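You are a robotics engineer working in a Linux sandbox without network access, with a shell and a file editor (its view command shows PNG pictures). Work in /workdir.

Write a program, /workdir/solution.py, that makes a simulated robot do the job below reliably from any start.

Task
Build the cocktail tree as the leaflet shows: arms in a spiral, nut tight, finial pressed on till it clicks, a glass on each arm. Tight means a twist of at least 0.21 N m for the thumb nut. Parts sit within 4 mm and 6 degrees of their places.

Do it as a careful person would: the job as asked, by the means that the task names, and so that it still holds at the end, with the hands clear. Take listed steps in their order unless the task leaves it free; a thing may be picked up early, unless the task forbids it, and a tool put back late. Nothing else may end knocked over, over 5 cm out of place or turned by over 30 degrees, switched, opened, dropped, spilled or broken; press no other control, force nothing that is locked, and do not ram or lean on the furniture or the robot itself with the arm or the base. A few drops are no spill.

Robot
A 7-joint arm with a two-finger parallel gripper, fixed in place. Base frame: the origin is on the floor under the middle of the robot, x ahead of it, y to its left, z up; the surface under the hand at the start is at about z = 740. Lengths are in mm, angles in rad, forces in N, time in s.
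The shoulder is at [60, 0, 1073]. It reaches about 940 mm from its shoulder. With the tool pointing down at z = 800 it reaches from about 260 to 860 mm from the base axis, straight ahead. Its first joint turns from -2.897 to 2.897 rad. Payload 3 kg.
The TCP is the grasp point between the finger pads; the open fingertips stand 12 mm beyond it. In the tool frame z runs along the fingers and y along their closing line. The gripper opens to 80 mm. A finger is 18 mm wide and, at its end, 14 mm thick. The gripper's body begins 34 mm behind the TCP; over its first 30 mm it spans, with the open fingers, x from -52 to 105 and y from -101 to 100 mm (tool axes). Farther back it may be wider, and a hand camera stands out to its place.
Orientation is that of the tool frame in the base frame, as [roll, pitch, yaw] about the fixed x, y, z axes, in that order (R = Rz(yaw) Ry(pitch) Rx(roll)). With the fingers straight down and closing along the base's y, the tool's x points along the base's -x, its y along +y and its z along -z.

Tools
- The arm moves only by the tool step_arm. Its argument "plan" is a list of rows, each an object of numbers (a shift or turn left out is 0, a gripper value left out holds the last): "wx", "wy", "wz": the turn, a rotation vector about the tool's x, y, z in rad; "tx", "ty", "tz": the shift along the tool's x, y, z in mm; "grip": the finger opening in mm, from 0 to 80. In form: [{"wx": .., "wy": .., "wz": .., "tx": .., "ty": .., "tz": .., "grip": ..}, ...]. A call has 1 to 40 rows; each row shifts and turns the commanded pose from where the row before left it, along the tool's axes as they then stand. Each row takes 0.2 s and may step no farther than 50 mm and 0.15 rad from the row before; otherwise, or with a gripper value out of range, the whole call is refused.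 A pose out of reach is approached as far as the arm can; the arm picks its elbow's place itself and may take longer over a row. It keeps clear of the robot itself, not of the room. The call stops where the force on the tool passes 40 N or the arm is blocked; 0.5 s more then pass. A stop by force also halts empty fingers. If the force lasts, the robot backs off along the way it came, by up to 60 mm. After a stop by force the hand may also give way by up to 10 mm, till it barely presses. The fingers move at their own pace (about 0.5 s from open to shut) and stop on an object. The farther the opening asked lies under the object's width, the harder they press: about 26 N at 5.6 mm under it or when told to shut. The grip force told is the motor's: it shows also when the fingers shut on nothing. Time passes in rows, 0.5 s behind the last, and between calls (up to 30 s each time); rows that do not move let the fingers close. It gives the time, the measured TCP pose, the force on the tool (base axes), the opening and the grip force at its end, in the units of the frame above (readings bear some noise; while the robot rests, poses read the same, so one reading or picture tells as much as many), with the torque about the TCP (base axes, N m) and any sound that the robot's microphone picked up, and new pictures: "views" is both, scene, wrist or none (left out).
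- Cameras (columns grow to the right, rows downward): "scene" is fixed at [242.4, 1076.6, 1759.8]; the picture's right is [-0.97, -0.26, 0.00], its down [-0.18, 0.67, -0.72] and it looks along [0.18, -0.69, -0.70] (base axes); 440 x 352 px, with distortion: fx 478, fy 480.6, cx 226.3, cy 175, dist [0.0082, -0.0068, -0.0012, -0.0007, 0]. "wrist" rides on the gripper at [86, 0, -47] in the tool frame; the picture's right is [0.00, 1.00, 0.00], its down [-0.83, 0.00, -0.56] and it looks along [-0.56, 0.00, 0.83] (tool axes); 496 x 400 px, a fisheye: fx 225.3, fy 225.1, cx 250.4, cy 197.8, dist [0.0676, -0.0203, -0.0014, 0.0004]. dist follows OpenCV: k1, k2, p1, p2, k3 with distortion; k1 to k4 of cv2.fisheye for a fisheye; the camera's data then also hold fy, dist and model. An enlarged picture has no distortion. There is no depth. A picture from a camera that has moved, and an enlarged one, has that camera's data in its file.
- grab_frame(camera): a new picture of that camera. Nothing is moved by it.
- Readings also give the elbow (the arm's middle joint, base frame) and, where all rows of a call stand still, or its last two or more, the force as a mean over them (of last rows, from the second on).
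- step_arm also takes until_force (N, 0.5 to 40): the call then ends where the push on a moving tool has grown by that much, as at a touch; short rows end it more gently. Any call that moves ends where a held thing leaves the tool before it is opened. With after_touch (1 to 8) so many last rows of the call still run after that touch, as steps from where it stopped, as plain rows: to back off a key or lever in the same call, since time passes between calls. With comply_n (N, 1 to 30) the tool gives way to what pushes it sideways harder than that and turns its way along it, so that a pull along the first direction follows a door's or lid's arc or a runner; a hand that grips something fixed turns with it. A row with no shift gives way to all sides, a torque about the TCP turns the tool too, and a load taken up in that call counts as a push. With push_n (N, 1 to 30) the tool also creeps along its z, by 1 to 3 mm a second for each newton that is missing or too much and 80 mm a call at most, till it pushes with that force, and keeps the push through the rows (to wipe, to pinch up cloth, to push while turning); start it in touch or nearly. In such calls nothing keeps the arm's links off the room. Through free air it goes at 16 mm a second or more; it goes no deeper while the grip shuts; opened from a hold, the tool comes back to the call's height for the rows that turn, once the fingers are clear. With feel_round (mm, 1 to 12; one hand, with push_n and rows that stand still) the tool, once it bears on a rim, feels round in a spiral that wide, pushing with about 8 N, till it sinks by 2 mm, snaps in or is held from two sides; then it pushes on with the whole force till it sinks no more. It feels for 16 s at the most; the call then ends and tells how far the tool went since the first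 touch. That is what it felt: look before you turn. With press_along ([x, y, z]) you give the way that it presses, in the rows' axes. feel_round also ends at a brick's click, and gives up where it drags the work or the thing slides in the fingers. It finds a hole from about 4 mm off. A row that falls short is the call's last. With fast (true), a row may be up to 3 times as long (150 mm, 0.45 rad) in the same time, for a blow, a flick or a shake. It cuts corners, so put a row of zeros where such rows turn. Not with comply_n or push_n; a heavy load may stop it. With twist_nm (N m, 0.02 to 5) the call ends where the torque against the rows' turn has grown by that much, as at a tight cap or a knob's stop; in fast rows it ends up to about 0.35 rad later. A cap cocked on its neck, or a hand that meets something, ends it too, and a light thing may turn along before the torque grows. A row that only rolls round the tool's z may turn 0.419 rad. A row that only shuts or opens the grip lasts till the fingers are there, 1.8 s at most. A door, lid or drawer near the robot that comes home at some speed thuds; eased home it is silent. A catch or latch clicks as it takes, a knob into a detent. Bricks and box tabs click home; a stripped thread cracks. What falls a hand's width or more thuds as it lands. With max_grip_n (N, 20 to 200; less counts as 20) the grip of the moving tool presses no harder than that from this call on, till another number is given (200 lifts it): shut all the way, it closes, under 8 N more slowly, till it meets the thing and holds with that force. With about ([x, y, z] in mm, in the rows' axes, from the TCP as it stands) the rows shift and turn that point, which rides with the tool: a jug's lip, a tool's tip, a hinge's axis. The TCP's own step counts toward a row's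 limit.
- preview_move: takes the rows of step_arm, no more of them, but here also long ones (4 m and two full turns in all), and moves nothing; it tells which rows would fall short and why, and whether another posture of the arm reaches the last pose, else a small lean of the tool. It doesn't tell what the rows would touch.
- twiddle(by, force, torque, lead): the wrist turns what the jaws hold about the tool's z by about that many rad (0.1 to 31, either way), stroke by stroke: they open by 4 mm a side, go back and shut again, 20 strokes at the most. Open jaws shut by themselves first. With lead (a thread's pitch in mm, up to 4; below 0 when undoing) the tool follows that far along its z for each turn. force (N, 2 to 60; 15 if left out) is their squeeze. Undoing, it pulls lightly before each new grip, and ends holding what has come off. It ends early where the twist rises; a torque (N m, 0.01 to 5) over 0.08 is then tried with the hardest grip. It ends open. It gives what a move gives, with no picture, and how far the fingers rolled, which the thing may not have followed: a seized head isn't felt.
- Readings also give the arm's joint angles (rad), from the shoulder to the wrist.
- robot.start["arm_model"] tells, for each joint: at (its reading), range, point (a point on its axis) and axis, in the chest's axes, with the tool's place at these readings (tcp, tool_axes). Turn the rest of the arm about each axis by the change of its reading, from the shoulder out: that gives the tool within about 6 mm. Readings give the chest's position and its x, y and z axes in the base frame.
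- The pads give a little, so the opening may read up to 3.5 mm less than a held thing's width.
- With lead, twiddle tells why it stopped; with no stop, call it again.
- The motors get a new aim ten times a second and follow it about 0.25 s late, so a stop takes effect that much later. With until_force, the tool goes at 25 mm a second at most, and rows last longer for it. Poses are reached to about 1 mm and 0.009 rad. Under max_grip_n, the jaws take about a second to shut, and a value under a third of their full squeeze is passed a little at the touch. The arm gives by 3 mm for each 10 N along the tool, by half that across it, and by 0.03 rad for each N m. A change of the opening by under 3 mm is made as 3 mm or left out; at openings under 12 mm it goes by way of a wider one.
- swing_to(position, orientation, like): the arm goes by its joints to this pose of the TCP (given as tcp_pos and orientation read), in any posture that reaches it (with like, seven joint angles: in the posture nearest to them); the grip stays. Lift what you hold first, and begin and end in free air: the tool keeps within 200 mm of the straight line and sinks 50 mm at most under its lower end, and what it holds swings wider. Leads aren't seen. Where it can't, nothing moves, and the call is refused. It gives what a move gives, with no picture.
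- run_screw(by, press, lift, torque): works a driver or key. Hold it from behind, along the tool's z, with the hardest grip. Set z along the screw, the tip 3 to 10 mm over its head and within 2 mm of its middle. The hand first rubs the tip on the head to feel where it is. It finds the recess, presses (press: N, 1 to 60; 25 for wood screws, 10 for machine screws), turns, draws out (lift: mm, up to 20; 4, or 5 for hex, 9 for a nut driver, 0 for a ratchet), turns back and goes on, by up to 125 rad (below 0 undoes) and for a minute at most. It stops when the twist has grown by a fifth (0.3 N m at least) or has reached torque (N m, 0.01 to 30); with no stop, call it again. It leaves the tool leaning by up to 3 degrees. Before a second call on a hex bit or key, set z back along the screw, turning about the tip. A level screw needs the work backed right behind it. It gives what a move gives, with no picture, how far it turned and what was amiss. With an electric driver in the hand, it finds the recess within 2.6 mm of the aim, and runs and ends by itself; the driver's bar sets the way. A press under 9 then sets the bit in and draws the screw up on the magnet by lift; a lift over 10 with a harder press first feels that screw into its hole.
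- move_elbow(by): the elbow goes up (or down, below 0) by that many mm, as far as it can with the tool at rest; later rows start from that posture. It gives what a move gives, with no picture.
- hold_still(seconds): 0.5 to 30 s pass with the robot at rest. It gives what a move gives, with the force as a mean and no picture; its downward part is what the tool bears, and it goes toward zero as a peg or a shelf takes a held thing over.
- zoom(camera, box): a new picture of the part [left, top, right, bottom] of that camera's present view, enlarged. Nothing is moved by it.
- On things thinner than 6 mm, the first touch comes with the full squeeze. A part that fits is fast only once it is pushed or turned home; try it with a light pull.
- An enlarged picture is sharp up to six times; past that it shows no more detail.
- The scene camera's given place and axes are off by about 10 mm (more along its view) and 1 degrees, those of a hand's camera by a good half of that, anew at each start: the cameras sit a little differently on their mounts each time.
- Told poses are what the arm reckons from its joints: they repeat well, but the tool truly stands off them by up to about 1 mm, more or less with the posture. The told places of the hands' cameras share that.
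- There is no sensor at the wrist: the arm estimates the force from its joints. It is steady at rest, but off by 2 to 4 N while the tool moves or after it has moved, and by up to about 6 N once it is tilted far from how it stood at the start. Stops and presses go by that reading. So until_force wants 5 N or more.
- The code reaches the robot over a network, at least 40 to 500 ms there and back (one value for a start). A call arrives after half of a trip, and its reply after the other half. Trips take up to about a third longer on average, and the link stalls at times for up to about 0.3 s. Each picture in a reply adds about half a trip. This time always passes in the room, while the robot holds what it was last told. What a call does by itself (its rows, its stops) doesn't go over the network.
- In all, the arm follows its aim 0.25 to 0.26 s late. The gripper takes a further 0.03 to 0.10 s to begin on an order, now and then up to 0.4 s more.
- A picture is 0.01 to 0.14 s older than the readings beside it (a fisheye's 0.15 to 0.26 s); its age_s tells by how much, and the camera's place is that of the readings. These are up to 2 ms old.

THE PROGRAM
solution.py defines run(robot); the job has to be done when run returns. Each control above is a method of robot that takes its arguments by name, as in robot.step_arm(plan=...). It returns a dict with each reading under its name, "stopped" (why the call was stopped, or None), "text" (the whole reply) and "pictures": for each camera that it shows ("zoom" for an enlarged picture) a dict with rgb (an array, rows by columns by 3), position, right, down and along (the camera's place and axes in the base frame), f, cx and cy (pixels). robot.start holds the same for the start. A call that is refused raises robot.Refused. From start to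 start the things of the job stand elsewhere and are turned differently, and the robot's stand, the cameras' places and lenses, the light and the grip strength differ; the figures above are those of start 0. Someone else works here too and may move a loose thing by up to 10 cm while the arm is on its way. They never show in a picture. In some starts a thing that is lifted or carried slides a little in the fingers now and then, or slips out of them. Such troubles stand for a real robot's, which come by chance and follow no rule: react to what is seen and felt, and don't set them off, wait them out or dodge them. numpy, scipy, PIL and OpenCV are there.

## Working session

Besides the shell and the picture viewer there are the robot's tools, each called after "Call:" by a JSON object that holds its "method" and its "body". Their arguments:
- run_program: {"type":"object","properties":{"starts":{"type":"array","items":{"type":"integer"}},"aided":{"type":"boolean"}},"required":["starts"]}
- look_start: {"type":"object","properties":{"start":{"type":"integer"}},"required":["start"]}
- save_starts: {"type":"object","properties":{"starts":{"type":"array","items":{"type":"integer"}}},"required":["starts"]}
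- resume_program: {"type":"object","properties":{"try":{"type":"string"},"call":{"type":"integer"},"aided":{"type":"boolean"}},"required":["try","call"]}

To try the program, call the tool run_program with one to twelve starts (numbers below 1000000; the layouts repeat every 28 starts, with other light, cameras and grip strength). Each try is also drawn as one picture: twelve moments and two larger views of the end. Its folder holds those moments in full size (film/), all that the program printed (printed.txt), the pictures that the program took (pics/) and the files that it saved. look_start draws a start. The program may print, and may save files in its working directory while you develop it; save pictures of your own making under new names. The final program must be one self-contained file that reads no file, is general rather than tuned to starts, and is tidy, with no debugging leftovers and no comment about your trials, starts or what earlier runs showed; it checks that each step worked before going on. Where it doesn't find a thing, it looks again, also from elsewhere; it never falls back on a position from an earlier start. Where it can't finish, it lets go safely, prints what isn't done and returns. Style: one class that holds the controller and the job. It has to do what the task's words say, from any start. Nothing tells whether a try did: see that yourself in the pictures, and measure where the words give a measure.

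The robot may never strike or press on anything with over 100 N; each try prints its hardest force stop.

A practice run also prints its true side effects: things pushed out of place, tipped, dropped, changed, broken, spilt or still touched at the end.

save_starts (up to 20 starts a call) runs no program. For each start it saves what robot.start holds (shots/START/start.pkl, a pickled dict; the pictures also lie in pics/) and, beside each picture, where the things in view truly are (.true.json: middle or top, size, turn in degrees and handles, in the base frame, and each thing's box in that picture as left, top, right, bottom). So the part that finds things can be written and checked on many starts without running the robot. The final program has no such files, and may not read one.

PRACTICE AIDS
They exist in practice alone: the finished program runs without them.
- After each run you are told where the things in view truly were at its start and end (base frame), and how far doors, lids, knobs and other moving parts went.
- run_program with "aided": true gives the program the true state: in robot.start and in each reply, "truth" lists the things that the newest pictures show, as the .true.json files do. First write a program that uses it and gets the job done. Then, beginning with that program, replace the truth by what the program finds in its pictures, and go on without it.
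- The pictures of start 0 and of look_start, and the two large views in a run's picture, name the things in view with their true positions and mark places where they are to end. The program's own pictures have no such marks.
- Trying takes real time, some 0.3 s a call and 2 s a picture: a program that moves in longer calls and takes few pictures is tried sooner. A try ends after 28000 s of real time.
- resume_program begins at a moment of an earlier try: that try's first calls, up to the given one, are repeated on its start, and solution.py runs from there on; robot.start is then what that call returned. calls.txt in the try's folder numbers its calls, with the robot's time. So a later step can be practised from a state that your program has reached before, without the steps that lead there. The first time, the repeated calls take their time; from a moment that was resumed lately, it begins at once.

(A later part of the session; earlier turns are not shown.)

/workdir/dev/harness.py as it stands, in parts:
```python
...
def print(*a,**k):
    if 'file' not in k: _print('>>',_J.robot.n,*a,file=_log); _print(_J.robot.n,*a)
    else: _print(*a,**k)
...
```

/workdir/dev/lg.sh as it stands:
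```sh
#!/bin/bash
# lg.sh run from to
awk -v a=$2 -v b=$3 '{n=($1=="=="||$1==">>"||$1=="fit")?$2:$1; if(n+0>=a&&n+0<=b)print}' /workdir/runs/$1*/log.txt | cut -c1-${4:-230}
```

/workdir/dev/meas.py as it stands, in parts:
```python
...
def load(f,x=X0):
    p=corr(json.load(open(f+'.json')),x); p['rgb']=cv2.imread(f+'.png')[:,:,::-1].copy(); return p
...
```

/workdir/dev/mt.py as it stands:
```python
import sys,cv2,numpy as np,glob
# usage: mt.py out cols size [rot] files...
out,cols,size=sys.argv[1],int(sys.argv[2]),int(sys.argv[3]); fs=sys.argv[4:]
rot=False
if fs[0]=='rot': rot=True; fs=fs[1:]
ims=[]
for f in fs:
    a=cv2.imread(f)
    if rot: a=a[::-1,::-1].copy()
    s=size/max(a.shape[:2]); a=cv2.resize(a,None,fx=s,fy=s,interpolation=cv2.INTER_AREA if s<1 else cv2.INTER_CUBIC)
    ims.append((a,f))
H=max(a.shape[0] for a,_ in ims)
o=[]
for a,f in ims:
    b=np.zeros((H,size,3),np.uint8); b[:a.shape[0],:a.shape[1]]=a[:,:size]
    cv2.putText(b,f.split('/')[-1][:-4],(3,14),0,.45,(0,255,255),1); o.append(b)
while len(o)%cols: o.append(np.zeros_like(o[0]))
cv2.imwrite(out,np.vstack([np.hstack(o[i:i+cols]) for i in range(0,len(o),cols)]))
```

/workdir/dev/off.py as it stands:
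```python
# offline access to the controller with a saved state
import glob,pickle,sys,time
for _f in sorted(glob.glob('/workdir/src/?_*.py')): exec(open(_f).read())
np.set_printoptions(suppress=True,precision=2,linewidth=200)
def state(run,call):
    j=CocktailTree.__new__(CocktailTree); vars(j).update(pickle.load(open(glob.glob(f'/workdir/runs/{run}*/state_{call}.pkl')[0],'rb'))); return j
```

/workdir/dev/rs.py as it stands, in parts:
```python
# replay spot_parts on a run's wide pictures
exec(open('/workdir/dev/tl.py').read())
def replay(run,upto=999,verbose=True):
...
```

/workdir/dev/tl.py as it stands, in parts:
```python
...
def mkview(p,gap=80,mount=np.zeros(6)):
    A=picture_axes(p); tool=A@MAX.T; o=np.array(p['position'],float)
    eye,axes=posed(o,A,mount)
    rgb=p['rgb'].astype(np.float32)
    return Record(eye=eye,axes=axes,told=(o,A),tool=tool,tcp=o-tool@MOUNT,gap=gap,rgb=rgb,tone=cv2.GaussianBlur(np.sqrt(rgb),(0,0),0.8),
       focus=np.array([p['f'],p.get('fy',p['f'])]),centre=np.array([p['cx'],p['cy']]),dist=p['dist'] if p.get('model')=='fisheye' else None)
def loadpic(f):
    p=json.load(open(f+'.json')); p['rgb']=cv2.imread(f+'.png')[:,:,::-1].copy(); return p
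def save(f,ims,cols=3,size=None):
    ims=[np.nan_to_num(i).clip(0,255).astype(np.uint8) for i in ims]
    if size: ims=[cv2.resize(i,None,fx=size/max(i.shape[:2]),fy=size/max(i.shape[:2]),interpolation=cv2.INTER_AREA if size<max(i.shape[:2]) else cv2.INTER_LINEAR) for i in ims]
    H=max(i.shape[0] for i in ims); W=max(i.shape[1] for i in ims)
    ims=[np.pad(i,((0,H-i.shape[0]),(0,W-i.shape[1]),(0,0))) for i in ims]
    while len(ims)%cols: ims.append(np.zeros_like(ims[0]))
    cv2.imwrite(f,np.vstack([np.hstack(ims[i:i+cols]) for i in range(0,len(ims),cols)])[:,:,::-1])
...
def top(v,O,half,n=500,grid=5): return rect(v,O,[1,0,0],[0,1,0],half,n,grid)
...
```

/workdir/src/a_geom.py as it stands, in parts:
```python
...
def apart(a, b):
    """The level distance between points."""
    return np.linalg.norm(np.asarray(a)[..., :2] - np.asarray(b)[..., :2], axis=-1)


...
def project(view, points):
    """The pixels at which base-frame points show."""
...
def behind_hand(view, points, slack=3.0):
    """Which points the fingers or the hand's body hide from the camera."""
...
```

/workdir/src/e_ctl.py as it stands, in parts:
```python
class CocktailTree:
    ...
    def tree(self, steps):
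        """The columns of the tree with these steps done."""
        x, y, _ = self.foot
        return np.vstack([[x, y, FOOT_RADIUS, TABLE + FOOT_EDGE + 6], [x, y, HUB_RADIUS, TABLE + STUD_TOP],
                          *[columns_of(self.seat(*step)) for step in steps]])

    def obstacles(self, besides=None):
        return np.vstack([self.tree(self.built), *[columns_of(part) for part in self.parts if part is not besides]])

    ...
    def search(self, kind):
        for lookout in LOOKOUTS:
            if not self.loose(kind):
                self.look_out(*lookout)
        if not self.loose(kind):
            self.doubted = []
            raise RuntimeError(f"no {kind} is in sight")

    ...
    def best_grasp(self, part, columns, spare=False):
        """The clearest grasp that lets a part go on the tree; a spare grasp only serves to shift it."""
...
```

```bash
cd /workdir; dev/lg.sh 021_start5 215 250 330; grep -n "^mount" -A1 runs/021_start5/log.txt
```

```text
   fit 215 spacer look_in_hand share 0.81 at [426.77 442.89 966.92] d[-0.48  0.58  0.72] w[ 0.1  0.9 -0. ]
216 t311 settle<align<over_stud p[426.4, 442.1, 955.9] F[-0.2, 0.1, 0.1] Mz0.02 g23.0 e-5 q[ 0.1 -0.   0. ]  
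217 t313 lower_to<fit_spacer<_p p[426.4, 441.5, 908.7] F[2.5, 0.4, 1.4] Mz0.05 g23.0 e-4 q[ 0. -0.  0.]  
218 t314 set_grip<release<let_go p[425.5, 441.8, 908.5] F[0.6, 0.2, -0.1] Mz-0.11 g45.2 e-4 q[ 0. -0.  0.]  
219 t315 rise<let_go<fit_spacer p[426.2, 441.2, 968.4] F[0.0, -0.3, -1.5] Mz-0.09 g45.2 e-3 q[ 0.1 -0.   0. ]  
   fit 220 spacer find_on_tree share 0.66 at [428.24 441.25 862.44] d[-0.67 -1.83  2.44] w[0. 0. 0.]
== 220 do_step ('arm', 4) 20:47
221 t323 travel<reach_for<take p[230.0, 826.9, 914.6] F[1.8, -2.2, -0.1] Mz0.08 g0.0 e-63 q[ 0.4 -1.  -2.3]  
223 t325 travel<reach_for<take p[229.6, 827.6, 825.1] F[3.0, -1.5, 0.4] Mz0.03 g0.0 e-56 q[ 0.4 -1.  -2.3]  
   fit 224 arm locate_part share 0.89 at [322.96 846.3  739.86] d[-0.44  0.55 -0.14] w[-0.  -0.   0.4]
225 t326 descend<drag<shift p[230.5, 826.6, 805.4] F[3.1, -1.6, 1.2] Mz0.01 g0.0 e-55 q[ 0.3 -1.1 -2.3]  
226 t329 lower_to<descend<drag p[230.3, 826.1, 763.6] F[2.9, -2.5, 0.8] Mz0.11 g0.0 e-50 q[ 0.3 -1.1 -2.3]  
227 t330 descend<drag<shift p[231.6, 825.7, 760.4] F[3.1, -1.2, 0.6] Mz0.02 g0.0 e-49 q[ 0.3 -1.1 -2.3]  
228 t337 drag<shift<take p[250.3, 656.3, 760.5] F[3.9, -0.9, 1.7] Mz0.16 g0.0 e-34 q[ 0.  -2.2 -1. ]  
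229 t338 drag<shift<take p[249.4, 661.4, 760.8] F[3.7, -1.8, 1.1] Mz0.16 g0.0 e-31 q[-0.  -2.1 -1. ]  
230 t340 rise<drag<shift p[249.8, 661.5, 919.5] F[3.6, -1.0, 1.3] Mz0.28 g0.0 e76 q[-0.8 -2.  -0.8]  
232 t343 travel<square_shoulder<reach_for p[239.9, 630.9, 963.8] F[2.6, -0.8, 0.3] Mz0.18 g0.0 e34 q[-0.4 -2.9 -0.1]  ['out of reach, approached as far as the arm can: row 3 (row 3: joint 5, 6 at its end (1 is at the shoulder); short by 32.0 mm and 0.105 rad)']
>> 232 Setback: the arm was stopped on its way.
233 t344 rise<recover<_p p[239.9, 630.9, 963.7] F[2.4, -0.8, 0.3] Mz0.17 g0.0 e34 q[-0.4 -2.9 -0.1]  
235 t345 travel<reach_for<take p[239.5, 631.0, 963.6] F[2.5, -1.3, -0.3] Mz-0.03 g30.1 e38 q[-0.4 -2.9 -0.1]  ['out of reach, approached as far as the arm can: row 2 (row 2: joint 5, 6 at its end (1 is at the shoulder); short by 3.0 mm and 0.105 rad)']
>> 235 Setback: the arm was stopped on its way.
236 t346 rise<recover<_p p[239.7, 630.9, 963.7] F[2.6, -1.5, -0.2] Mz-0.03 g30.1 e38 q[-0.4 -2.9 -0.1]  
238 t348 travel<reach_for<take p[240.1, 630.7, 963.3] F[2.2, -1.5, -0.2] Mz0.03 g30.1 e39 q[-0.4 -2.9 -0. ]  ['out of reach, approached as far as the arm can: row 2 (row 2: joint 5, 6 at its end (1 is at the shoulder); short by 3.0 mm and 0.122 rad)']
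>> 238 Setback: the arm was stopped on its way.
239 t348 rise<recover<_p p[240.1, 630.8, 963.3] F[2.3, -1.4, -0.1] Mz0.03 g30.1 e39 q[-0.4 -2.9 -0. ]  
241 t350 travel<reach_for<take p[240.0, 630.9, 962.4] F[3.3, -1.1, 0.1] Mz0.13 g30.1 e40 q[-0.4 -2.9 -0. ]  ['out of reach, approached as far as the arm can: row 2 (row 2: joint 5, 6 at its end (1 is at the shoulder); short by 3.0 mm and 0.122 rad)']
>> 241 Setback: the arm was stopped on its way.
242 t350 rise<recover<_p p[239.9, 630.9, 962.5] F[3.3, -1.2, 0.3] Mz0.12 g30.1 e40 q[-0.4 -2.9 -0. ]  
244 t352 travel<reach_for<take p[240.0, 630.9, 962.7] F[3.4, -1.7, -0.2] Mz0.19 g30.1 e43 q[-0.4 -2.9 -0. ]  ['out of reach, approached as far as the arm can: row 2 (row 2: joint 5, 6 at its end (1 is at the shoulder); short by 3.0 mm and 0.122 rad)']
>> 244 Setback: the arm was stopped on its way.
245 t353 rise<recover<_p p[239.8, 630.9, 962.7] F[3.0, -1.4, 0.3] Mz-0.18 g30.1 e43 q[-0.4 -2.9 -0. ]  
247 t354 travel<reach_for<take p[239.8, 630.9, 963.6] F[1.9, -1.8, 0.3] Mz0.12 g30.1 e44 q[-0.4 -2.9  0. ]  ['out of reach, approached as far as the arm can: row 2 (row 2: joint 5, 6 at its end (1 is at the shoulder); short by 3.0 mm and 0.105 rad)']
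>> 247 Setback: the arm was stopped on its way.
248 t355 rise<recover<_p p[239.5, 630.9, 963.4] F[1.6, -1.9, 0.2] Mz0.15 g30.1 e44 q[-0.4 -2.9  0. ]  
250 t356 travel<reach_for<take p[240.4, 629.8, 962.8] F[1.7, -1.9, -0.5] Mz-0.01 g30.1 e45 q[-0.4 -2.9  0. ]  ['out of reach, approached as far as the arm can: row 2 (row 2: joint 5, 6 at its end (1 is at the shoulder); short by 3.0 mm and 0.122 rad)']
>> 250 Setback: the arm was stopped on its way.
22:mount [-2.78  2.95 -5.46  0.36  0.43 -0.05] foot [427.23 442.27 740.  ] first -120.10720604404158 room [-241.4  -596.86] [459.32 600.29] 29.60992240905762 [(array([1., 0., 0.]), np.float64(459.3207787840641)), (array([-0., -1., -0.]), np.float64(596.8626884013689))] (np.float64(202.60017457912923), np.float64(-206.86268840136893), np.float64(213.13731159863107))
23-fi(418,234)1.00 ar(206,496)0.88 ar(102,640)0.85 ar(115,746)0.85 ar(326,850)0.81 ar(367,598)0.79 nu(680,89)1.00 sp(396,134)1.00 sp(438,49)1.00 sp(570,63)1.00 sp(450,316)0.99 sp(486,97)0.99 ar(270,712)0.69 gl(629,267)0.86 gl(355,311)0.79 gl(713,297)0.78 gl(601,183)0.77 gl(551,255)0.74 gl(565,-61)0.45
```

```bash
cd /workdir; dev/lg.sh 021_start10 352 380 260; grep -n "^mount" -A1 runs/021_start10/log.txt;  grep -n "make_room" -A14 runs/021_start10/log.txt | cut -c1-200 | head -30
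```

```text
   fit 352 nut find_on_tree share 0.93 at [377.36 442.76 911.64] d[ 0.08 -0.78 -4.36] w[ 0.  -0.  10.7]
== 352 do_step ('finial', 5) 31:22
353 t692 travel<look_out<search p[278.1, 535.5, 1050.0] F[0.9, 0.3, -0.3] Mz0.0 g80.1 e-22 q[ 0.5 -0.4 -0.7]  
355 t699 travel<look_out<search p[406.6, 309.5, 1050.4] F[-0.9, 0.5, -0.2] Mz0.02 g80.1 e15 q[0.2 0.4 1.4]  
357 t706 travel<reach_for<take p[644.0, 311.2, 914.9] F[-1.4, 0.4, -1.6] Mz0.09 g53.9 e-54 q[ 0.4  0.1 -0.9]  
359 t709 travel<reach_for<take p[642.0, 316.1, 820.5] F[-1.6, 0.7, -0.3] Mz0.0 g53.9 e-65 q[ 0.4  0.  -1. ]  
   fit 360 ball locate_part share 0.94 at [641.19 312.79 755.66] d[-1.01 -3.98 -0.24] w[-0.  0. -0.]
   fit 360 finial <genexpr> share 0.67 at [641.21 312.82 755.62] d[-0.03  0.03 -0.04] w[16.1 -0.4 -0. ]
   fit 360 finial <genexpr> share 0.73 at [641.22 312.81 755.62] d[-0.03  0.01 -0.05] w[12.5 -0.4 -0. ]
   fit 360 finial <genexpr> share 0.95 at [641.21 312.84 755.57] d[-0.07  0.01 -0.08] w[9.9 2.1 0. ]
   fit 360 finial <genexpr> share 0.96 at [641.17 312.85 755.61] d[-0.04 -0.04 -0.06] w[-3.5 -0.2  0. ]
>> 360 Setback: the hand has no room to take the finial.
361 t711 rise<recover<_p p[640.9, 315.9, 920.1] F[-0.2, -0.1, -0.8] Mz0.18 g53.9 e-54 q[ 0.4  0.1 -0.9]  
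>> 362 Setback: the hand has no room to take the finial.
363 t713 rise<recover<_p p[641.3, 316.1, 920.1] F[-0.5, -0.1, 0.2] Mz0.17 g53.9 e-54 q[ 0.4  0.1 -0.9]  
>> 364 Setback: the hand has no room to take the finial.
365 t715 rise<recover<_p p[641.3, 316.1, 920.1] F[-0.7, -0.2, -0.2] Mz0.17 g53.9 e-54 q[ 0.4  0.1 -0.9]  
367 t719 travel<look_out<search p[277.4, 533.9, 1050.2] F[-1.6, 1.7, 0.2] Mz-0.01 g80.1 e-28 q[ 0.6 -0.4 -0.7]  
369 t726 travel<look_out<search p[407.8, 309.2, 1049.7] F[-0.6, 0.1, -1.5] Mz0.04 g80.1 e22 q[0.3 0.4 1.4]  
371 t734 travel<look_out<search p[197.1, 665.5, 1050.3] F[-0.2, 1.1, -1.1] Mz0.2 g80.1 e-44 q[ 0.7 -0.6 -0.5]  
373 t741 travel<look_out<search p[630.1, 125.2, 1049.8] F[-1.1, -2.3, -0.7] Mz-0.04 g80.1 e-13 q[0.  0.3 1.1]  
375 t747 travel<look_out<search p[321.8, 626.5, 1050.1] F[-1.4, 0.8, -0.4] Mz0.13 g80.1 e-41 q[ 0.5 -0.3  0.2]  
377 t752 travel<look_out<search p[693.7, 246.5, 1050.1] F[-1.7, -0.9, -2.7] Mz-0.14 g80.1 e-28 q[0.2 0.  0.5]  
379 t758 travel<look_out<search p[81.9, 650.9, 1049.2] F[-2.2, 0.5, -2.0] Mz-0.09 g80.1 e-69 q[ 0.6 -0.   1. ]  
22:mount [-1.99  4.72 11.79 -0.15  0.7   0.01] foot [377.09 442.17 740.  ] first -120.79289721601688 room [-240.06 -600.2 ] [460.68 599.8 ] 30.082481384277347 [(array([1., 0., 0.]), np.float64(460.67826251711)), (array([-0., -1., -0.]), np.float64(600.1983122355689))] (np.float64(203.9400139544227), np.float64(-210.1983122355689), np.float64(209.8016877644311))
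23-fi(641,317)1.00 ar(242,530)0.87 ar(51,638)0.87 ar(380,761)0.85 ar(240,457)0.84 ar(81,839)0.84 ar(167,726)0.80 sp(479,77)1.00 sp(483,125)1.00 sp(280,293)1.00 sp(348,299)1.00 sp(407,-11)0.99 nu(230,282)0.98 gl(375,174)0.93 gl(481,-4)0.84 gl(609,144)0.78 gl(713,94)0.78 gl(547,238)0.76 gl(414,292)0.69
24:== 21 make_room () 15:54
25-== 21 do_step ('arm', 0) 16:14
26-22 t58 travel<reach_for<take p[209.9, 408.5, 914.4] F[-0.4, 0.7, -0.5] Mz0.12 g30.1 e4 q[ 0.1 -0.1  0.3]  
27-24 t60 travel<reach_for<take p[209.8, 408.4, 819.4] F[-0.1, 0.7, -1.2] Mz0.02 g30.1 e-10 q[-0.  -0.4  0.6]  
28-   fit 25 arm locate_part share 0.92 at [240.31 457.47 740.93] d[-0.94  0.07  0.93] w[ 0.  -0.  -0.2]
29-26 t61 descend<grab<take p[210.8, 409.0, 799.3] F[0.5, -0.2, -0.9] Mz-0.01 g30.1 e-7 q[-0.1 -0.5  0.6]  
30-27 t64 lower_to<descend<grab p[210.7, 409.0, 758.6] F[-0.4, -0.8, 1.3] Mz0.18 g30.1 e7 q[-0.2 -0.5  0.6]  
31-28 t65 descend<grab<take p[210.8, 410.7, 755.2] F[-1.7, -0.2, 0.4] Mz0.1 g30.1 e8 q[-0.2 -0.5  0.6]  
32-29 t66 set_grip<grab<take p[210.8, 410.6, 755.2] F[-1.7, -0.1, 0.4] Mz0.1 g7.3 e8 q[-0.2 -0.5  0.6]  
33-30 t69 travel<bring_camera<over_stud p[416.5, 508.5, 983.1] F[-0.8, -0.6, -1.2] Mz0.11 g7.3 e-7 q[ 0.1 -0.  -0.1]  
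34-   fit 31 stud over_stud share 0.92 at [377.37 441.64 740.01] d[ 0.28 -0.53  0.01] w[0. 0. 0.]
35-32 t71 over_stud<fit_arm<_p p[348.6, 392.9, 983.0] F[0.2, 1.4, -0.5] Mz-0.1 g7.3 e4 q[ 0.1  0.1 -0.1]  
36-   fit 33 arm look_in_hand share 0.93 at [376.88 440.61 968.75] d[-0.03 -0.04  0.79] w[ 0.1 -0.1  0. ]
37-34 t73 settle<align<over_stud p[348.8, 393.5, 957.6] F[-1.5, -0.5, -2.0] Mz0.06 g7.3 e2 q[ 0.1  0.  -0.1]  
38-35 t74 lower_to<sink<threaded p[349.3, 393.4, 928.4] F[0.6, 0.1, -0.7] Mz0.17 g7.3 e-0 q[ 0.1  0.  -0.1]  
```

```bash
cd /workdir; sed -n 220,236p runs/021_start5/calls.txt | cut -c1-250; ls runs/021_start5 | head -50 | tr '\n' ' '; cat > /tmp/a.py <<'E'
exec(open('/workdir/dev/off.py').read())
j=state('021_start10',352)
print([(p.kind,p.place[:2],round(p.score,2),p.exact) for p in j.parts])
print(j.room)
f=Record(kind='finial',place=np.array([641.2,312.8,740.]),angle=0,score=1,slant=0,exact=True)
j.parts=[p for p in j.parts if p.kind!='finial']+[f]
for a in np.radians(np.arange(0,360,20)):
    f.angle=a
    g=j.best_grasp(f,j.obstacles(f)); s=j.best_grasp(f,j.obstacles(f),True); t=j.best_grasp(f,j.tree(j.built),True); u=j.best_grasp(f,j.tree([]),True)
    print(round(np.degrees(a)),round(g.clearance),round(s.clearance),round(t.clearance),round(u.clearance))
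E
python3 /tmp/a.py; python3 dev/mt.py v/a.png 2 450 runs/021_start10/fits/360_finial.jpg runs/021_start10/film/$(ls runs/021_start10/film | tail -1)
```

```text
220 315.2 s zoom
221 322.8 s step_arm
222 322.9 s grab_frame
223 325.1 s step_arm
224 325.2 s zoom
225 326.4 s step_arm
226 328.8 s step_arm
227 329.6 s step_arm
228 336.9 s step_arm
229 337.6 s step_arm
230 339.8 s step_arm
231 339.8 s grab_frame
232 342.8 s step_arm
233 343.6 s step_arm
234 343.6 s grab_frame
235 345.2 s step_arm
236 346.0 s step_arm
calls.txt film film.png fits log.txt pics printed.txt solution.py state_0.pkl state_1.pkl state_103.pkl state_11.pkl state_121.pkl state_13.pkl state_146.pkl state_165.pkl state_201.pkl state_21.pkl state_220.pkl state_253.pkl state_255.pkl state_39.pkl state_61.pkl state_78.pkl [('glass', array([414.99, 290.33]), np.float64(0.93), False), ('glass', array([375.13, 173.6 ]), np.float64(0.93), False), ('glass', array([478.27,  -3.97]), np.float64(0.89), False), ('glass', array([609.13, 143.6 ]), np.float64(0.78), False), ('glass', array([713.13,  93.6 ]), np.float64(0.78), False), ('glass', array([547.13, 237.6 ]), np.float64(0.76), False), ('spacer', array([449.16, 294.64]), np.float64(0.55), False), ('spacer', array([401.16, 150.64]), np.float64(0.41), False)]
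namespace(origin=array([377.09, 442.17, 740.  ]), axes=array([[ 0.87, -0.5 ,  0.  ],
       [ 0.5 ,  0.87,  0.  ],
       [ 0.  ,  0.  ,  1.  ]]), low=array([-240.06, -600.2 ]), high=array([460.68, 599.8 ]), walls=[(array([1., 0., 0.]), np.float64(460.67826251711)), (array([-0., -1., -0.]), np.float64(600.1983122355689))], leaflet=(np.float64(203.9400139544227), np.float64(-210.1983122355689), np.float64(209.8016877644311)))
0 5 5 6 6
20 16 15 15 15
40 6 5 21 21
60 11 10 21 21
80 9 27 29 29
100 -5 10 26 26
120 -5 -5 16 16
140 0 2 2 2
160 -25 -15 -12 -12
180 -28 5 6 6
200 -13 15 15 15
220 -18 5 21 21
240 -12 10 21 21
260 -40 27 29 29
280 -20 10 26 26
300 -33 -5 16 16
320 -30 2 2 2
340 -13 -15 -12 -12
```

View /workdir/v/a.png

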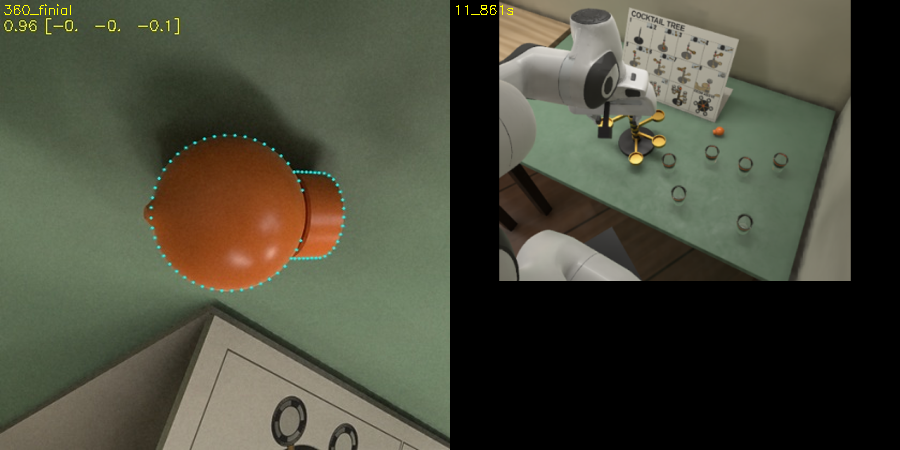

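```bash
cd /workdir; dev/lg.sh 021_start2 356 404 200 | grep -v "^[0-9]* t[0-9]* \(descend\|lower_to<desc\|rise\|set_grip<rel\)"; grep -n "^mount" runs/021_start2/log.txt | cut -c1-90; ls runs/021_start2/fits | grep glass | tr '\n' ' '; ls runs/021_start2/pics | tail -30 | tr '\n' ' '; ls runs/021_start2/state* | tr '\n' ' ' | sed 's/runs.021_start2.//g'
```

```text
   fit 356 finial find_on_tree share 0.96 at [543.75  81.19 954.76] d[-0.66  0.33  0.86] w[-0.  0.  0.]
== 356 do_step ('glass', 0) 31:26
357 t710 travel<reach_for<take p[458.6, -54.8, 915.3] F[0.5, 0.9, 0.1] Mz0.08 g68.1 e-15 q[-0.3  0.5 -1.9]  
359 t712 travel<reach_for<take p[456.8, -55.3, 851.1] F[-0.6, 1.4, 0.1] Mz0.02 g68.1 e3 q[-0.3  0.7 -2.1]  
   fit 360 glass locate_part share 0.80 at [458.32 -54.82 740.9 ] d[-0.45  0.39  0.9 ] w[ 0. -0.  0.]
364 t719 set_grip<grab<take p[458.1, -54.2, 786.4] F[0.7, 0.2, -0.1] Mz0.05 g44.7 e20 q[-0.2  1.  -2.4]  
365 t722 travel<fit_glass<_p p[456.9, 58.8, 881.3] F[1.2, -0.9, -0.1] Mz0.06 g44.7 e7 q[-0.   0.8 -1. ]  
   fit 366 cup fit_glass share 0.93 at [456.19  58.03 771.26] d[-0.29 -0.94  1.26] w[ 0.1 -0.1  0. ]
   fit 367 glass look_in_hand share 0.42 at [458.51  56.81 839.65] d[ 2.67 -0.06  4.72] w[-0.3  2.6  0. ]
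   fit 367 glass look_in_hand share 0.48 at [456.93  57.56 839.97] d[ 1.02 -0.64  5.06] w[-0.2 -0.3 -0. ]
>> 367 Setback: the glass sits badly in the fingers.
369 t728 travel<put_down<recover p[382.8, -141.7, 830.2] F[0.6, 0.3, -0.2] Mz-0.06 g44.7 e29 q[-0.7  1.4 -1.9]  
370 t731 lower_to<put_down<recover p[382.5, -141.4, 786.3] F[0.3, -0.6, 0.9] Mz0.05 g44.7 e82 q[-0.7  1.8 -2.3] stopped in row 9: the force on the tool changed by as much as was asked; the commanded p
373 t736 travel<reach_for<take p[546.8, -148.9, 914.6] F[0.6, 0.4, 0.1] Mz0.02 g67.8 e15 q[-0.5  0.6 -1.1]  
375 t738 travel<reach_for<take p[547.6, -150.7, 850.2] F[0.6, 0.8, 1.4] Mz-0.04 g67.8 e38 q[-0.3  0.9 -1.4]  
   fit 376 glass locate_part share 0.78 at [ 548.84 -148.69  740.88] d[0.06 1.14 0.88] w[-0.  0.  0.]
380 t744 set_grip<grab<take p[548.7, -149.5, 786.0] F[0.7, 1.0, 1.1] Mz-0.03 g45.0 e48 q[-0.2  1.3 -1.7]  
381 t746 travel<fit_glass<_p p[533.5, -87.1, 873.4] F[-0.3, 0.9, 1.4] Mz-0.01 g0.0 e23 q[-0.3  0.8 -1.3] stopped in row 4: the held thing left the tool; the commanded pose is now the measured one 
>> 381 Setback: the glass slipped out of the fingers.
384 t750 travel<reach_for<take p[382.6, -142.5, 915.2] F[0.8, -0.1, 0.3] Mz0.07 g68.1 e-55 q[-0.5  0.2 -1.3]  
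386 t752 travel<reach_for<take p[382.9, -143.5, 851.5] F[0.1, 0.5, 0.6] Mz-0.1 g68.1 e-28 q[-0.9  0.9 -1.8]  
   fit 387 glass locate_part share 0.76 at [ 382.19 -141.57  740.48] d[-0.82  1.16  0.48] w[0. 0. 0.]
391 t758 set_grip<grab<take p[381.9, -141.8, 786.6] F[0.1, -0.1, 1.6] Mz0.05 g46.2 e107 q[-0.9  1.7 -2.4]  
392 t761 travel<fit_glass<_p p[456.6, 57.8, 881.0] F[2.1, -0.4, 0.1] Mz0.01 g46.2 e-14 q[-0.6  0.7 -1.3]  
   fit 393 cup fit_glass share 0.94 at [456.43  57.89 770.69] d[-0.27 -0.28  0.69] w[ 0.  -0.2 -0. ]
   fit 394 glass look_in_hand share 0.57 at [456.12  57.06 840.11] d[-1.12 -0.55  5.71] w[-0.2 -3.2 -0. ]
395 t764 travel<fit_glass<_p p[459.3, 59.5, 875.7] F[0.0, 0.7, 0.1] Mz-0.06 g46.2 e-5 q[-0.5  0.4 -0.8]  
396 t766 settle<align<fit_glass p[459.3, 59.8, 827.5] F[0.7, 0.2, 0.6] Mz0.1 g46.2 e43 q[-0.3  1.3 -1.4]  
397 t768 lower_to<sink<fit_glass p[459.5, 60.2, 820.1] F[0.0, 0.2, 3.3] Mz0.07 g46.2 e46 q[-0.3  1.3 -1.5] stopped in row 4: the force on the tool changed by as much as was asked; the commanded pose n
>> 397 Setback: the glass caught on the cup's rim.
399 t772 travel<fit_glass<_p p[459.3, 59.7, 875.7] F[0.6, 0.7, -0.2] Mz0.12 g46.2 e-5 q[-0.5  0.4 -0.7]  
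   fit 400 cup fit_glass share 0.91 at [456.06  58.25 771.1 ] d[-0.69  0.27  1.1 ] w[ 0.1 -0.1  0. ]
   fit 401 glass look_in_hand share 0.52 at [457.66  58.37 832.3 ] d[ 0.89  0.48 -2.6 ] w[ 0.4 -1.4  0. ]
   fit 401 glass look_in_hand share 0.53 at [465.05  60.31 833.74] d[ 8.54  0.39 -1.2 ] w[ 0.7  3.2 -0. ]
>> 401 Setback: the glass sits badly in the fingers.
403 t779 travel<put_down<recover p[392.4, -117.0, 824.1] F[0.7, 0.5, -0.6] Mz0.0 g46.2 e-64 q[-1.9  0.3 -1.1]  
404 t781 lower_to<put_down<recover p[392.0, -117.4, 786.9] F[0.3, -0.2, 2.1] Mz0.07 g45.9 e-82 q[-2.3  0.3 -1.1] stopped in row 9: the force on the tool changed by as much as was asked; the commanded 
23:mount [-1.01 -2.75  9.46 -0.25 -0.62  0.1 ] foot [543.36  81.81 740.  ] first -166.0197
360_glass.jpg 367_glass.jpg 376_glass.jpg 387_glass.jpg 394_glass.jpg 401_glass.jpg 412_glass.jpg 419_glass.jpg 428_glass.jpg 435_glass.jpg 443_glass.jpg 447_glass.jpg 454_glass.jpg 465_glass.jpg 472_glass.jpg 479_glass.jpg 483_glass.jpg 490_glass.jpg 498_glass.jpg 502_glass.jpg 509_glass.jpg 515_glass.jpg 519_glass.jpg 526_glass.jpg 532_glass.jpg 739_wrist.json 739_wrist.png 741_wrist.json 741_wrist.png 743_wrist.json 743_wrist.png 745_wrist.json 745_wrist.png 747_wrist.json 747_wrist.png 749_wrist.json 749_wrist.png 751_wrist.json 751_wrist.png 753_wrist.json 753_wrist.png 755_wrist.json 755_wrist.png 757_wrist.json 757_wrist.png 759_wrist.json 759_wrist.png 762_wrist.json 762_wrist.png 764_wrist.json 764_wrist.png 766_wrist.json 766_wrist.png 768_wrist.json 768_wrist.png state_0.pkl state_1.pkl state_106.pkl state_11.pkl state_123.pkl state_13.pkl state_148.pkl state_166.pkl state_190.pkl state_208.pkl state_21.pkl state_243.pkl state_263.pkl state_27.pkl state_289.pkl state_331.pkl state_356.pkl state_443.pkl state_479.pkl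 state_498.pkl state_51.pkl state_515.pkl state_532.pkl state_707.pkl state_709.pkl state_72.pkl 
```

```bash
cd /workdir; python3 dev/mt.py v/a.png 3 400 runs/021_start2/fits/367_glass.jpg runs/021_start2/fits/394_glass.jpg runs/021_start2/fits/401_glass.jpg runs/021_start2/fits/419_glass.jpg runs/021_start2/fits/454_glass.jpg $(ls runs/021_start3/fits/*glass.jpg | sed -n 2p); grep -h "slipped" runs/0*/log.txt | wc -l; for r in 021_start2:81 021_start10:205; do dev/lg.sh ${r%:*} $((${r#*:}-2)) $((${r#*:})) 400; done
```

```text
3
79 t149 descend<grab<take p[405.7, 212.1, 754.7] F[-0.6, 0.9, -0.3] Mz0.2 g30.0 e-0 q[ 0.1  0.8 -2.2]  
80 t150 set_grip<grab<take p[405.6, 212.0, 754.6] F[-0.5, 0.9, -0.3] Mz0.2 g7.2 e-0 q[ 0.1  0.8 -2.2]  
81 t152 travel<bring_camera<over_stud p[437.8, 205.6, 878.7] F[0.1, 1.4, -0.8] Mz0.11 g0.0 e-1 q[-0.1  0.4 -1.8] stopped in row 5: the held thing left the tool; the commanded pose is now the measured one 
>> 81 Setback: the arm slipped out of the fingers.
203 t319 descend<grab<take p[271.5, 630.9, 754.2] F[-0.5, 1.6, 0.6] Mz0.01 g30.1 e40 q[-0.2  0.1  0.5]  
204 t320 set_grip<grab<take p[271.0, 630.5, 754.3] F[-1.0, 1.0, -0.7] Mz-0.02 g7.3 e39 q[-0.2  0.1  0.5]  
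205 t321 travel<bring_camera<over_stud p[293.2, 605.5, 832.2] F[-0.7, -1.3, -2.0] Mz0.09 g0.0 e51 q[-0.3  0.1  0.6] stopped in row 4: the held thing left the tool; the commanded pose is now the measured one 
>> 205 Setback: the arm slipped out of the fingers.
```

View /workdir/v/a.png

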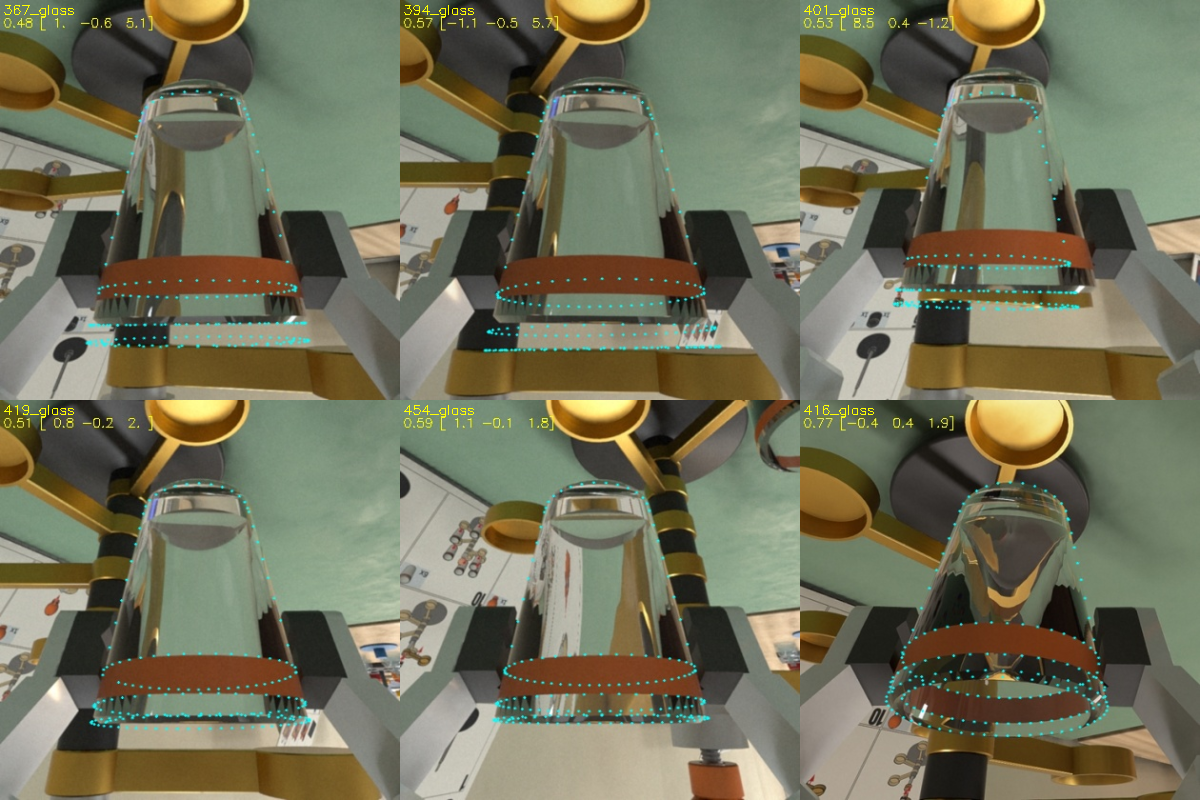

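```bash
cd /workdir; dev/lg.sh 021_start2 532 560 150 | head -12; ls runs/021_start2/pics | grep -c zoom.png; ls runs/021_start2/pics | sed -n 1,12p | tr '\n' ' '; cat > /tmp/a.py <<'E'
exec(open('/workdir/dev/tl.py').read())
st=pickle.load(open('/workdir/runs/021_start2/state_532.pkl','rb'))
G=np.array([530,-209,760.]); ims=[]
fs=sorted(glob.glob('/workdir/runs/021_start2/pics/*_wrist.json'))
for f in fs:
    n=int(os.path.basename(f)[:3])
    if n<380: continue
    v=mkview(loadpic(f[:-5]),80,st['mount']); d=apart(v.eye,G); h=v.eye[2]-G[2]
    px=project(v,G[None])[0]
    if d<1.2*h and 20<px[0]<476 and 20<px[1]<380 and not behind_hand(v,G[None])[0]:
        im=top(v,G,70,240,70); cv2.putText(im,f'{n} d{d:.0f} h{h:.0f}',(3,14),0,.45,(255,255,0),1); ims.append(im)
print(len(ims)); save('/workdir/v/a.png',ims[:12],4)
E
python3 /tmp/a.py
```

```text
   fit 532 glass find_on_tree share 0.80 at [569.36 169.05 877.87] d[0.91 0.16 1.37] w[-0.  0. -0.]
== 532 do_step ('glass', 5) 35:32
533 t980 travel<look_out<search p[537.6, 217.7, 1050.2] F[0.6, 0.4, 1.0] Mz-0.18 g79.8 e8 q[ 0.  -0.2 -0.7]  
535 t987 travel<look_out<search p[470.7, -33.7, 1050.2] F[0.6, 1.0, 0.3] Mz-0.02 g79.8 e-27 q[-0.2  0.2  1.5]  
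537 t994 travel<look_out<search p[616.0, 389.9, 1050.1] F[-0.1, 0.7, 1.3] Mz0.11 g79.8 e4 q[ 0.1 -0.2 -0.6]  
539 t1002 travel<look_out<search p[498.0, -320.3, 1051.0] F[1.1, 1.3, 1.1] Mz0.08 g79.8 e4 q[-0.6  0.3  1. ]  
541 t1007 travel<look_out<search p[683.2, 269.5, 1049.9] F[-0.4, 0.1, 0.6] Mz-0.15 g79.8 e-1 q[-0.   0.   0.1]  
543 t1013 travel<look_out<search p[650.7, -288.7, 1051.4] F[0.8, 1.0, 0.9] Mz0.14 g79.8 e26 q[-0.4  0.3  0.3]  
545 t1019 travel<look_out<search p[482.9, 440.0, 1049.8] F[0.7, 1.2, 0.1] Mz0.08 g79.8 e-17 q[0.1 0.2 0.9]  
547 t1026 travel<look_out<search p[311.9, -198.2, 1049.7] F[0.7, 1.6, -0.9] Mz0.17 g79.8 e-96 q[-0.5 -0.3 -0.1]  
549 t1030 travel<look_out<search p[417.5, 116.0, 1049.5] F[-0.8, 1.2, -0.2] Mz0.09 g79.8 e-8 q[-0.1  0.1  0.5]  
551 t1037 travel<look_out<search p[639.5, 55.9, 1050.1] F[0.0, 0.3, 1.3] Mz0.04 g79.8 e3 q[-0.2 -0.2 -2.5]  
112
000_scene.json 000_scene.png 000_wrist.json 000_wrist.png 003_zoom.json 003_zoom.png 006_zoom.json 006_zoom.png 008_zoom.json 008_zoom.png 011_zoom.json 011_zoom.png 60
```

View /workdir/v/a.png

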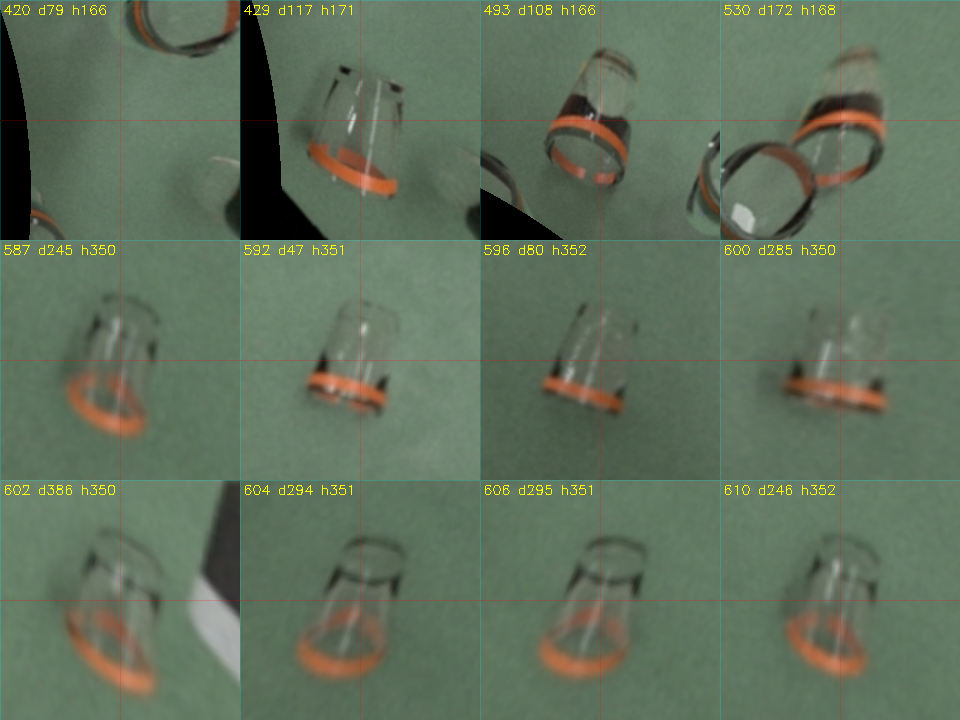

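```bash
cd /workdir; cat dev/c2.py; for s in 2 3 6 7 8 9 10 11 12; do echo "-- $s"; grep -h "tighten" runs/021_start$s/log.txt | grep -v "travel\|settle\|rise\|release" | sed 's/ e[-0-9]* q\[[^]]*\]//; s/ F\[[^]]*\]//; s/<_p//g' | cut -c1-330 | head -3 | tail -1; grep -h -i "^TW\|^twist\|^T " runs/021_start$s/log.txt | head -3; done; grep -h "tighten" runs/021_start3/log.txt | cut -c1-260
```

```text
def _st(self):
    def roll(a,**k):
        r=self.call('step_arm',plan=[{'wz':a},{},{},{}],**k); return r['moment'][2]
    y0=self.yaw
    base=[roll(0.03) for _ in range(3)]
    self.set_grip(0); m0=self.reply['moment'][2]; g=self.gap,self.reply['grip_force']
    out=[]
    for i in range(8):
        m=roll(0.025); out.append(m)
    self.adopt_pose()
    L('TORQUE base',base,'shut',m0,g,'curve',out,'rolled',round(y0-self.yaw,3))
    return True
CocktailTree.stands_twist=_st
-- 2
316 t656 tighten<_run_code p[543.6, 81.5, 929.6] Mz0.0 g42.9 the twist at the wrist rose to the torque asked for ['fingers rolled: 4.782', 'strokes: 4']
-- 3
371 t765 tighten<_run_code p[542.3, -277.2, 927.7] Mz-0.08 g46.4 the twist at the wrist rose to the torque asked for ['fingers rolled: 4.782', 'strokes: 5']
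-- 6
307 t609 tighten<_run_code p[473.0, 11.9, 927.8] Mz0.04 g43.4 the twist at the wrist rose to the torque asked for ['fingers rolled: 4.346', 'strokes: 5']
-- 7
317 t638 tighten<_run_code p[473.1, 11.5, 925.9] Mz-0.03 g43.0 the twist at the wrist rose to the torque asked for ['fingers rolled: 4.765', 'strokes: 4']
-- 8
285 t636 tighten<_run_code p[476.5, 341.8, 932.0] Mz0.0 g42.5 the twist at the wrist rose to the torque asked for ['fingers rolled: 4.608', 'strokes: 4']
-- 9
304 t680 tighten<_run_code p[508.2, 46.3, 929.9] Mz-0.02 g42.5 the twist at the wrist rose to the torque asked for ['fingers rolled: 5.114', 'strokes: 5']
-- 10
337 t669 tighten<_run_code p[377.1, 441.9, 928.8] Mz0.0 g42.7 the twist at the wrist rose to the torque asked for ['fingers rolled: 4.608', 'strokes: 4']
-- 11
321 t694 tighten<_run_code p[426.0, 391.3, 928.6] Mz-0.12 g42.8 the twist at the wrist rose to the torque asked for ['fingers rolled: 4.939', 'strokes: 4']
-- 12
310 t720 tighten<_run_code p[441.0, -327.1, 932.9] Mz-0.1 g42.2 the twist at the wrist rose to the torque asked for ['fingers rolled: 4.328', 'strokes: 4']
365 t591 travel<tighten<_p p[541.9, -276.0, 996.4] F[-0.6, -0.2, 1.1] Mz0.06 g50.3 e37 q[-0.9  0.2 -0.1]  
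366 t594 settle<tighten<_p p[542.7, -276.1, 935.9] F[-0.6, 1.1, 0.2] Mz0.06 g50.3 e64 q[-0.8  0.3 -0.2]  
367 t595 settle<tighten<_p p[542.3, -276.5, 936.1] F[-1.0, 1.0, 0.7] Mz0.03 g50.3 e64 q[-0.8  0.3 -0.2]  
368 t596 settle<tighten<_p p[543.0, -276.8, 935.1] F[-1.1, 1.4, 0.7] Mz-0.01 g50.3 e64 q[-0.8  0.3 -0.2]  
369 t658 tighten<_p<_run_code p[542.0, -276.9, 930.7] F[0.1, 1.7, 1.1] Mz0.08 g45.6 e39 q[-0.6  0.2  1.2]  ['fingers rolled: 17.0', 'strokes: 7']
370 t721 tighten<_p<_run_code p[542.3, -276.7, 928.3] F[-1.9, 0.9, 1.4] Mz-0.12 g45.6 e76 q[-0.9  0.4  2.1]  ['fingers rolled: 16.755', 'strokes: 6']
371 t765 tighten<_p<_run_code p[542.3, -277.2, 927.7] F[-0.1, -0.2, 0.2] Mz-0.08 g46.4 e29 q[-0.4  0.2 -0.1] the twist at the wrist rose to the torque asked for ['fingers rolled: 4.782', 'strokes: 5']
372 t766 roll<_st<tighten p[542.2, -277.3, 927.7] F[-1.3, 1.5, 1.2] Mz-0.06 g46.4 e30 q[-0.4  0.2 -0. ]  
373 t768 roll<_st<tighten p[542.2, -277.3, 927.7] F[-1.0, 2.2, 0.7] Mz-0.11 g46.4 e30 q[-0.4  0.2  0. ]  
374 t769 roll<_st<tighten p[542.2, -277.4, 927.7] F[-0.3, 0.4, 1.9] Mz-0.1 g46.4 e30 q[-0.4  0.2  0. ]  
375 t770 set_grip<_st<tighten p[542.3, -277.3, 927.7] F[0.1, 0.8, 2.4] Mz-0.05 g28.1 e30 q[-0.4  0.2  0. ]  
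376 t772 roll<_st<tighten p[542.3, -277.3, 927.7] F[-0.9, 0.5, 2.6] Mz0.22 g28.1 e30 q[-0.4  0.2  0.1]  
377 t773 roll<_st<tighten p[542.3, -277.3, 927.7] F[-0.4, 0.0, 1.7] Mz0.18 g28.1 e30 q[-0.4  0.2  0.1]  
378 t774 roll<_st<tighten p[542.3, -277.3, 927.7] F[-0.8, 0.0, 1.5] Mz0.24 g28.1 e31 q[-0.4  0.2  0.1]  
379 t776 roll<_st<tighten p[542.3, -277.3, 927.7] F[1.1, -0.1, 0.6] Mz0.23 g28.1 e31 q[-0.4  0.2  0.1]  
380 t777 roll<_st<tighten p[542.3, -277.3, 927.7] F[1.1, 0.2, -0.1] Mz0.26 g28.1 e31 q[-0.4  0.2  0.1]  
381 t779 roll<_st<tighten p[542.2, -277.3, 927.7] F[0.5, 0.6, 1.1] Mz0.27 g28.1 e31 q[-0.5  0.2  0.2]  
382 t780 roll<_st<tighten p[542.2, -277.3, 927.7] F[0.3, 0.8, 1.5] Mz0.29 g28.5 e31 q[-0.5  0.2  0.2]  
383 t782 roll<_st<tighten p[542.2, -277.3, 927.7] F[-0.3, 1.4, 0.8] Mz0.24 g28.5 e32 q[-0.5  0.2  0.2]  
385 t784 rise<let_go<tighten p[541.9, -277.3, 987.7] F[-2.0, 0.8, 1.5] Mz-0.09 g50.3 e20 q[-0.5  0.1  0.3]  
```

```bash
cd /workdir; python3 - <<'E'
import glob,re,numpy as np
for f in sorted(glob.glob('runs/021_*/log.txt')):
    for l in open(f):
        if l.startswith('TORQUE'):
            b=eval(re.search(r'base (\[.*?\])',l)[1]); c=eval(re.search(r'curve (\[.*?\])',l)[1])
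            print(f[9:17],b,c,re.search(r'\((.*?)\)',l)[1],'rise %.2f  first4 %.2f'%(np.mean(c)-np.mean(b),np.mean(c[:4])-np.mean(b)))
E
grep -h "tighten<" runs/01[5-9]*/log.txt runs/020*/log.txt | grep "fingers rolled" | sed 's/ e[-0-9]* q\[[^]]*\]//; s/ F\[[^]]*\]//; s/<_p//g' | cut -c1-200 | grep -v "17.0\|16\.[0-9]*'" ; for s in 2 3 6 7 8 9 10 11 12; do grep -h "nut find_on_tree" runs/021_start$s/log.txt | awk '{printf "%s %s %s %s | ",$6,$8,$9,$10}'; echo; done
```

```text
start10/ [-0.02, 0.03, 0.03] [0.49, 0.43, 0.44, 0.44, 0.49, 0.46, 0.47, 0.45] 28.3, 33.7 rise 0.45  first4 0.44
start11/ [-0.12, -0.08, -0.07] [0.49, 0.28, 0.27, 0.29, 0.2, 0.12, 0.08, 0.08] 28.1, 36.7 rise 0.32  first4 0.42
start12/ [-0.11, 0.01, -0.06] [0.3, 0.29, 0.35, 0.26, 0.29, 0.25, 0.24, 0.18] 28.1, 26.2 rise 0.32  first4 0.35
start2/l [-0.05, -0.02, 0.2] [0.47, 0.17, 0.11, 0.38, 0.47, 0.32, 0.54, 0.51] 28.2, 38.4 rise 0.33  first4 0.24
start3/l [-0.06, -0.11, -0.1] [0.22, 0.18, 0.24, 0.23, 0.26, 0.27, 0.29, 0.24] 28.1, 28.3 rise 0.33  first4 0.31
start6/l [0.04, 0.02, -0.03] [0.25, 0.16, 0.17, 0.15, 0.36, 0.31, 0.41, 0.3] 27.7, 29.7 rise 0.25  first4 0.17
start7/l [-0.09, -0.03, -0.03] [0.35, 0.27, 0.34, 0.37, 0.31, 0.27, 0.25, 0.24] 28.7, 28.9 rise 0.35  first4 0.38
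start8/l [0.07, 0.04, 0.07] [0.48, 0.44, 0.46, 0.37, 0.31, 0.39, 0.29, 0.3] 27.7, 29.7 rise 0.32  first4 0.38
start9/l [-0.02, -0.04, -0.02] [0.62, 0.62, 0.59, 0.61, 0.53, 0.62, 0.6, 0.54] 27.7, 44.9 rise 0.62  first4 0.64
398 t759 tighten<fit_nut p[426.6, 341.7, 927.7] Mz0.2 g42.5 the twist at the wrist rose to the torque asked for ['fingers rolled: 5.061', 'strokes: 4']
399 t771 tighten<fit_nut p[426.9, 341.9, 927.6] Mz0.16 g42.5 the twist at the wrist rose to the torque asked for ['fingers rolled: 0.017', 'strokes: 2']
397 t742 tighten<fit_nut p[543.2, 81.5, 928.3] Mz0.03 g42.6 the twist at the wrist rose to the torque asked for ['fingers rolled: 4.782', 'strokes: 4']
398 t754 tighten<fit_nut p[543.7, 81.6, 928.4] Mz-0.07 g42.6 the twist at the wrist rose to the torque asked for ['fingers rolled: 0.017', 'strokes: 2']
341 t709 tighten<fit_nut p[542.0, -277.1, 929.8] Mz-0.04 g45.2 the twist at the wrist rose to the torque asked for ['fingers rolled: 5.445', 'strokes: 4']
342 t788 tighten<fit_nut p[542.2, -277.3, 929.7] Mz-0.03 g43.3 the twist at the wrist rose to the torque asked for ['fingers rolled: 10.734', 'strokes: 9']
343 t850 tighten<fit_nut p[540.3, -276.7, 932.0] Mz0.08 g42.9 the twist at the wrist rose to the torque asked for ['fingers rolled: 7.854', 'strokes: 8']
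344 t864 tighten<fit_nut p[540.8, -275.8, 932.1] Mz-0.02 g43.7 the twist at the wrist rose to the torque asked for ['fingers rolled: 0.838', 'strokes: 2']
312 t667 tighten<fit_nut p[426.0, 342.5, 927.8] Mz0.13 g42.7 the twist at the wrist rose to the torque asked for ['fingers rolled: 5.114', 'strokes: 4']
313 t692 tighten<fit_nut p[425.7, 343.2, 927.9] Mz-0.05 g42.8 the twist at the wrist rose to the torque asked for ['fingers rolled: 1.99', 'strokes: 4']
0.93 [543.83 82.01 919.54] | 0.91 [545.26 82.04 912.1 | 
0.92 [ 543.09 -276.63 | 0.93 [ 542.35 -277.03 | 
0.89 [473.71 11.78 918.97] | 0.92 [473.81 11.07 910.87] | 
0.92 [473.5 12.08 918.49] | 0.89 [472.23 12.22 911.16] | 
0.87 [475.78 342.03 919.13] | 0.96 [476.6 341.94 911.67] | 
0.91 [509.45 46.18 918.96] | 0.93 [509.29 46.41 911.72] | 
0.93 [377.91 442.35 918.56] | 0.93 [377.36 442.76 911.64] | 
0.92 [427.39 392.87 919.01] | 0.90 [427.15 392.66 911.31] | 
0.92 [ 441.69 -327.03 | 0.93 [ 441.32 -326.94 | 
```

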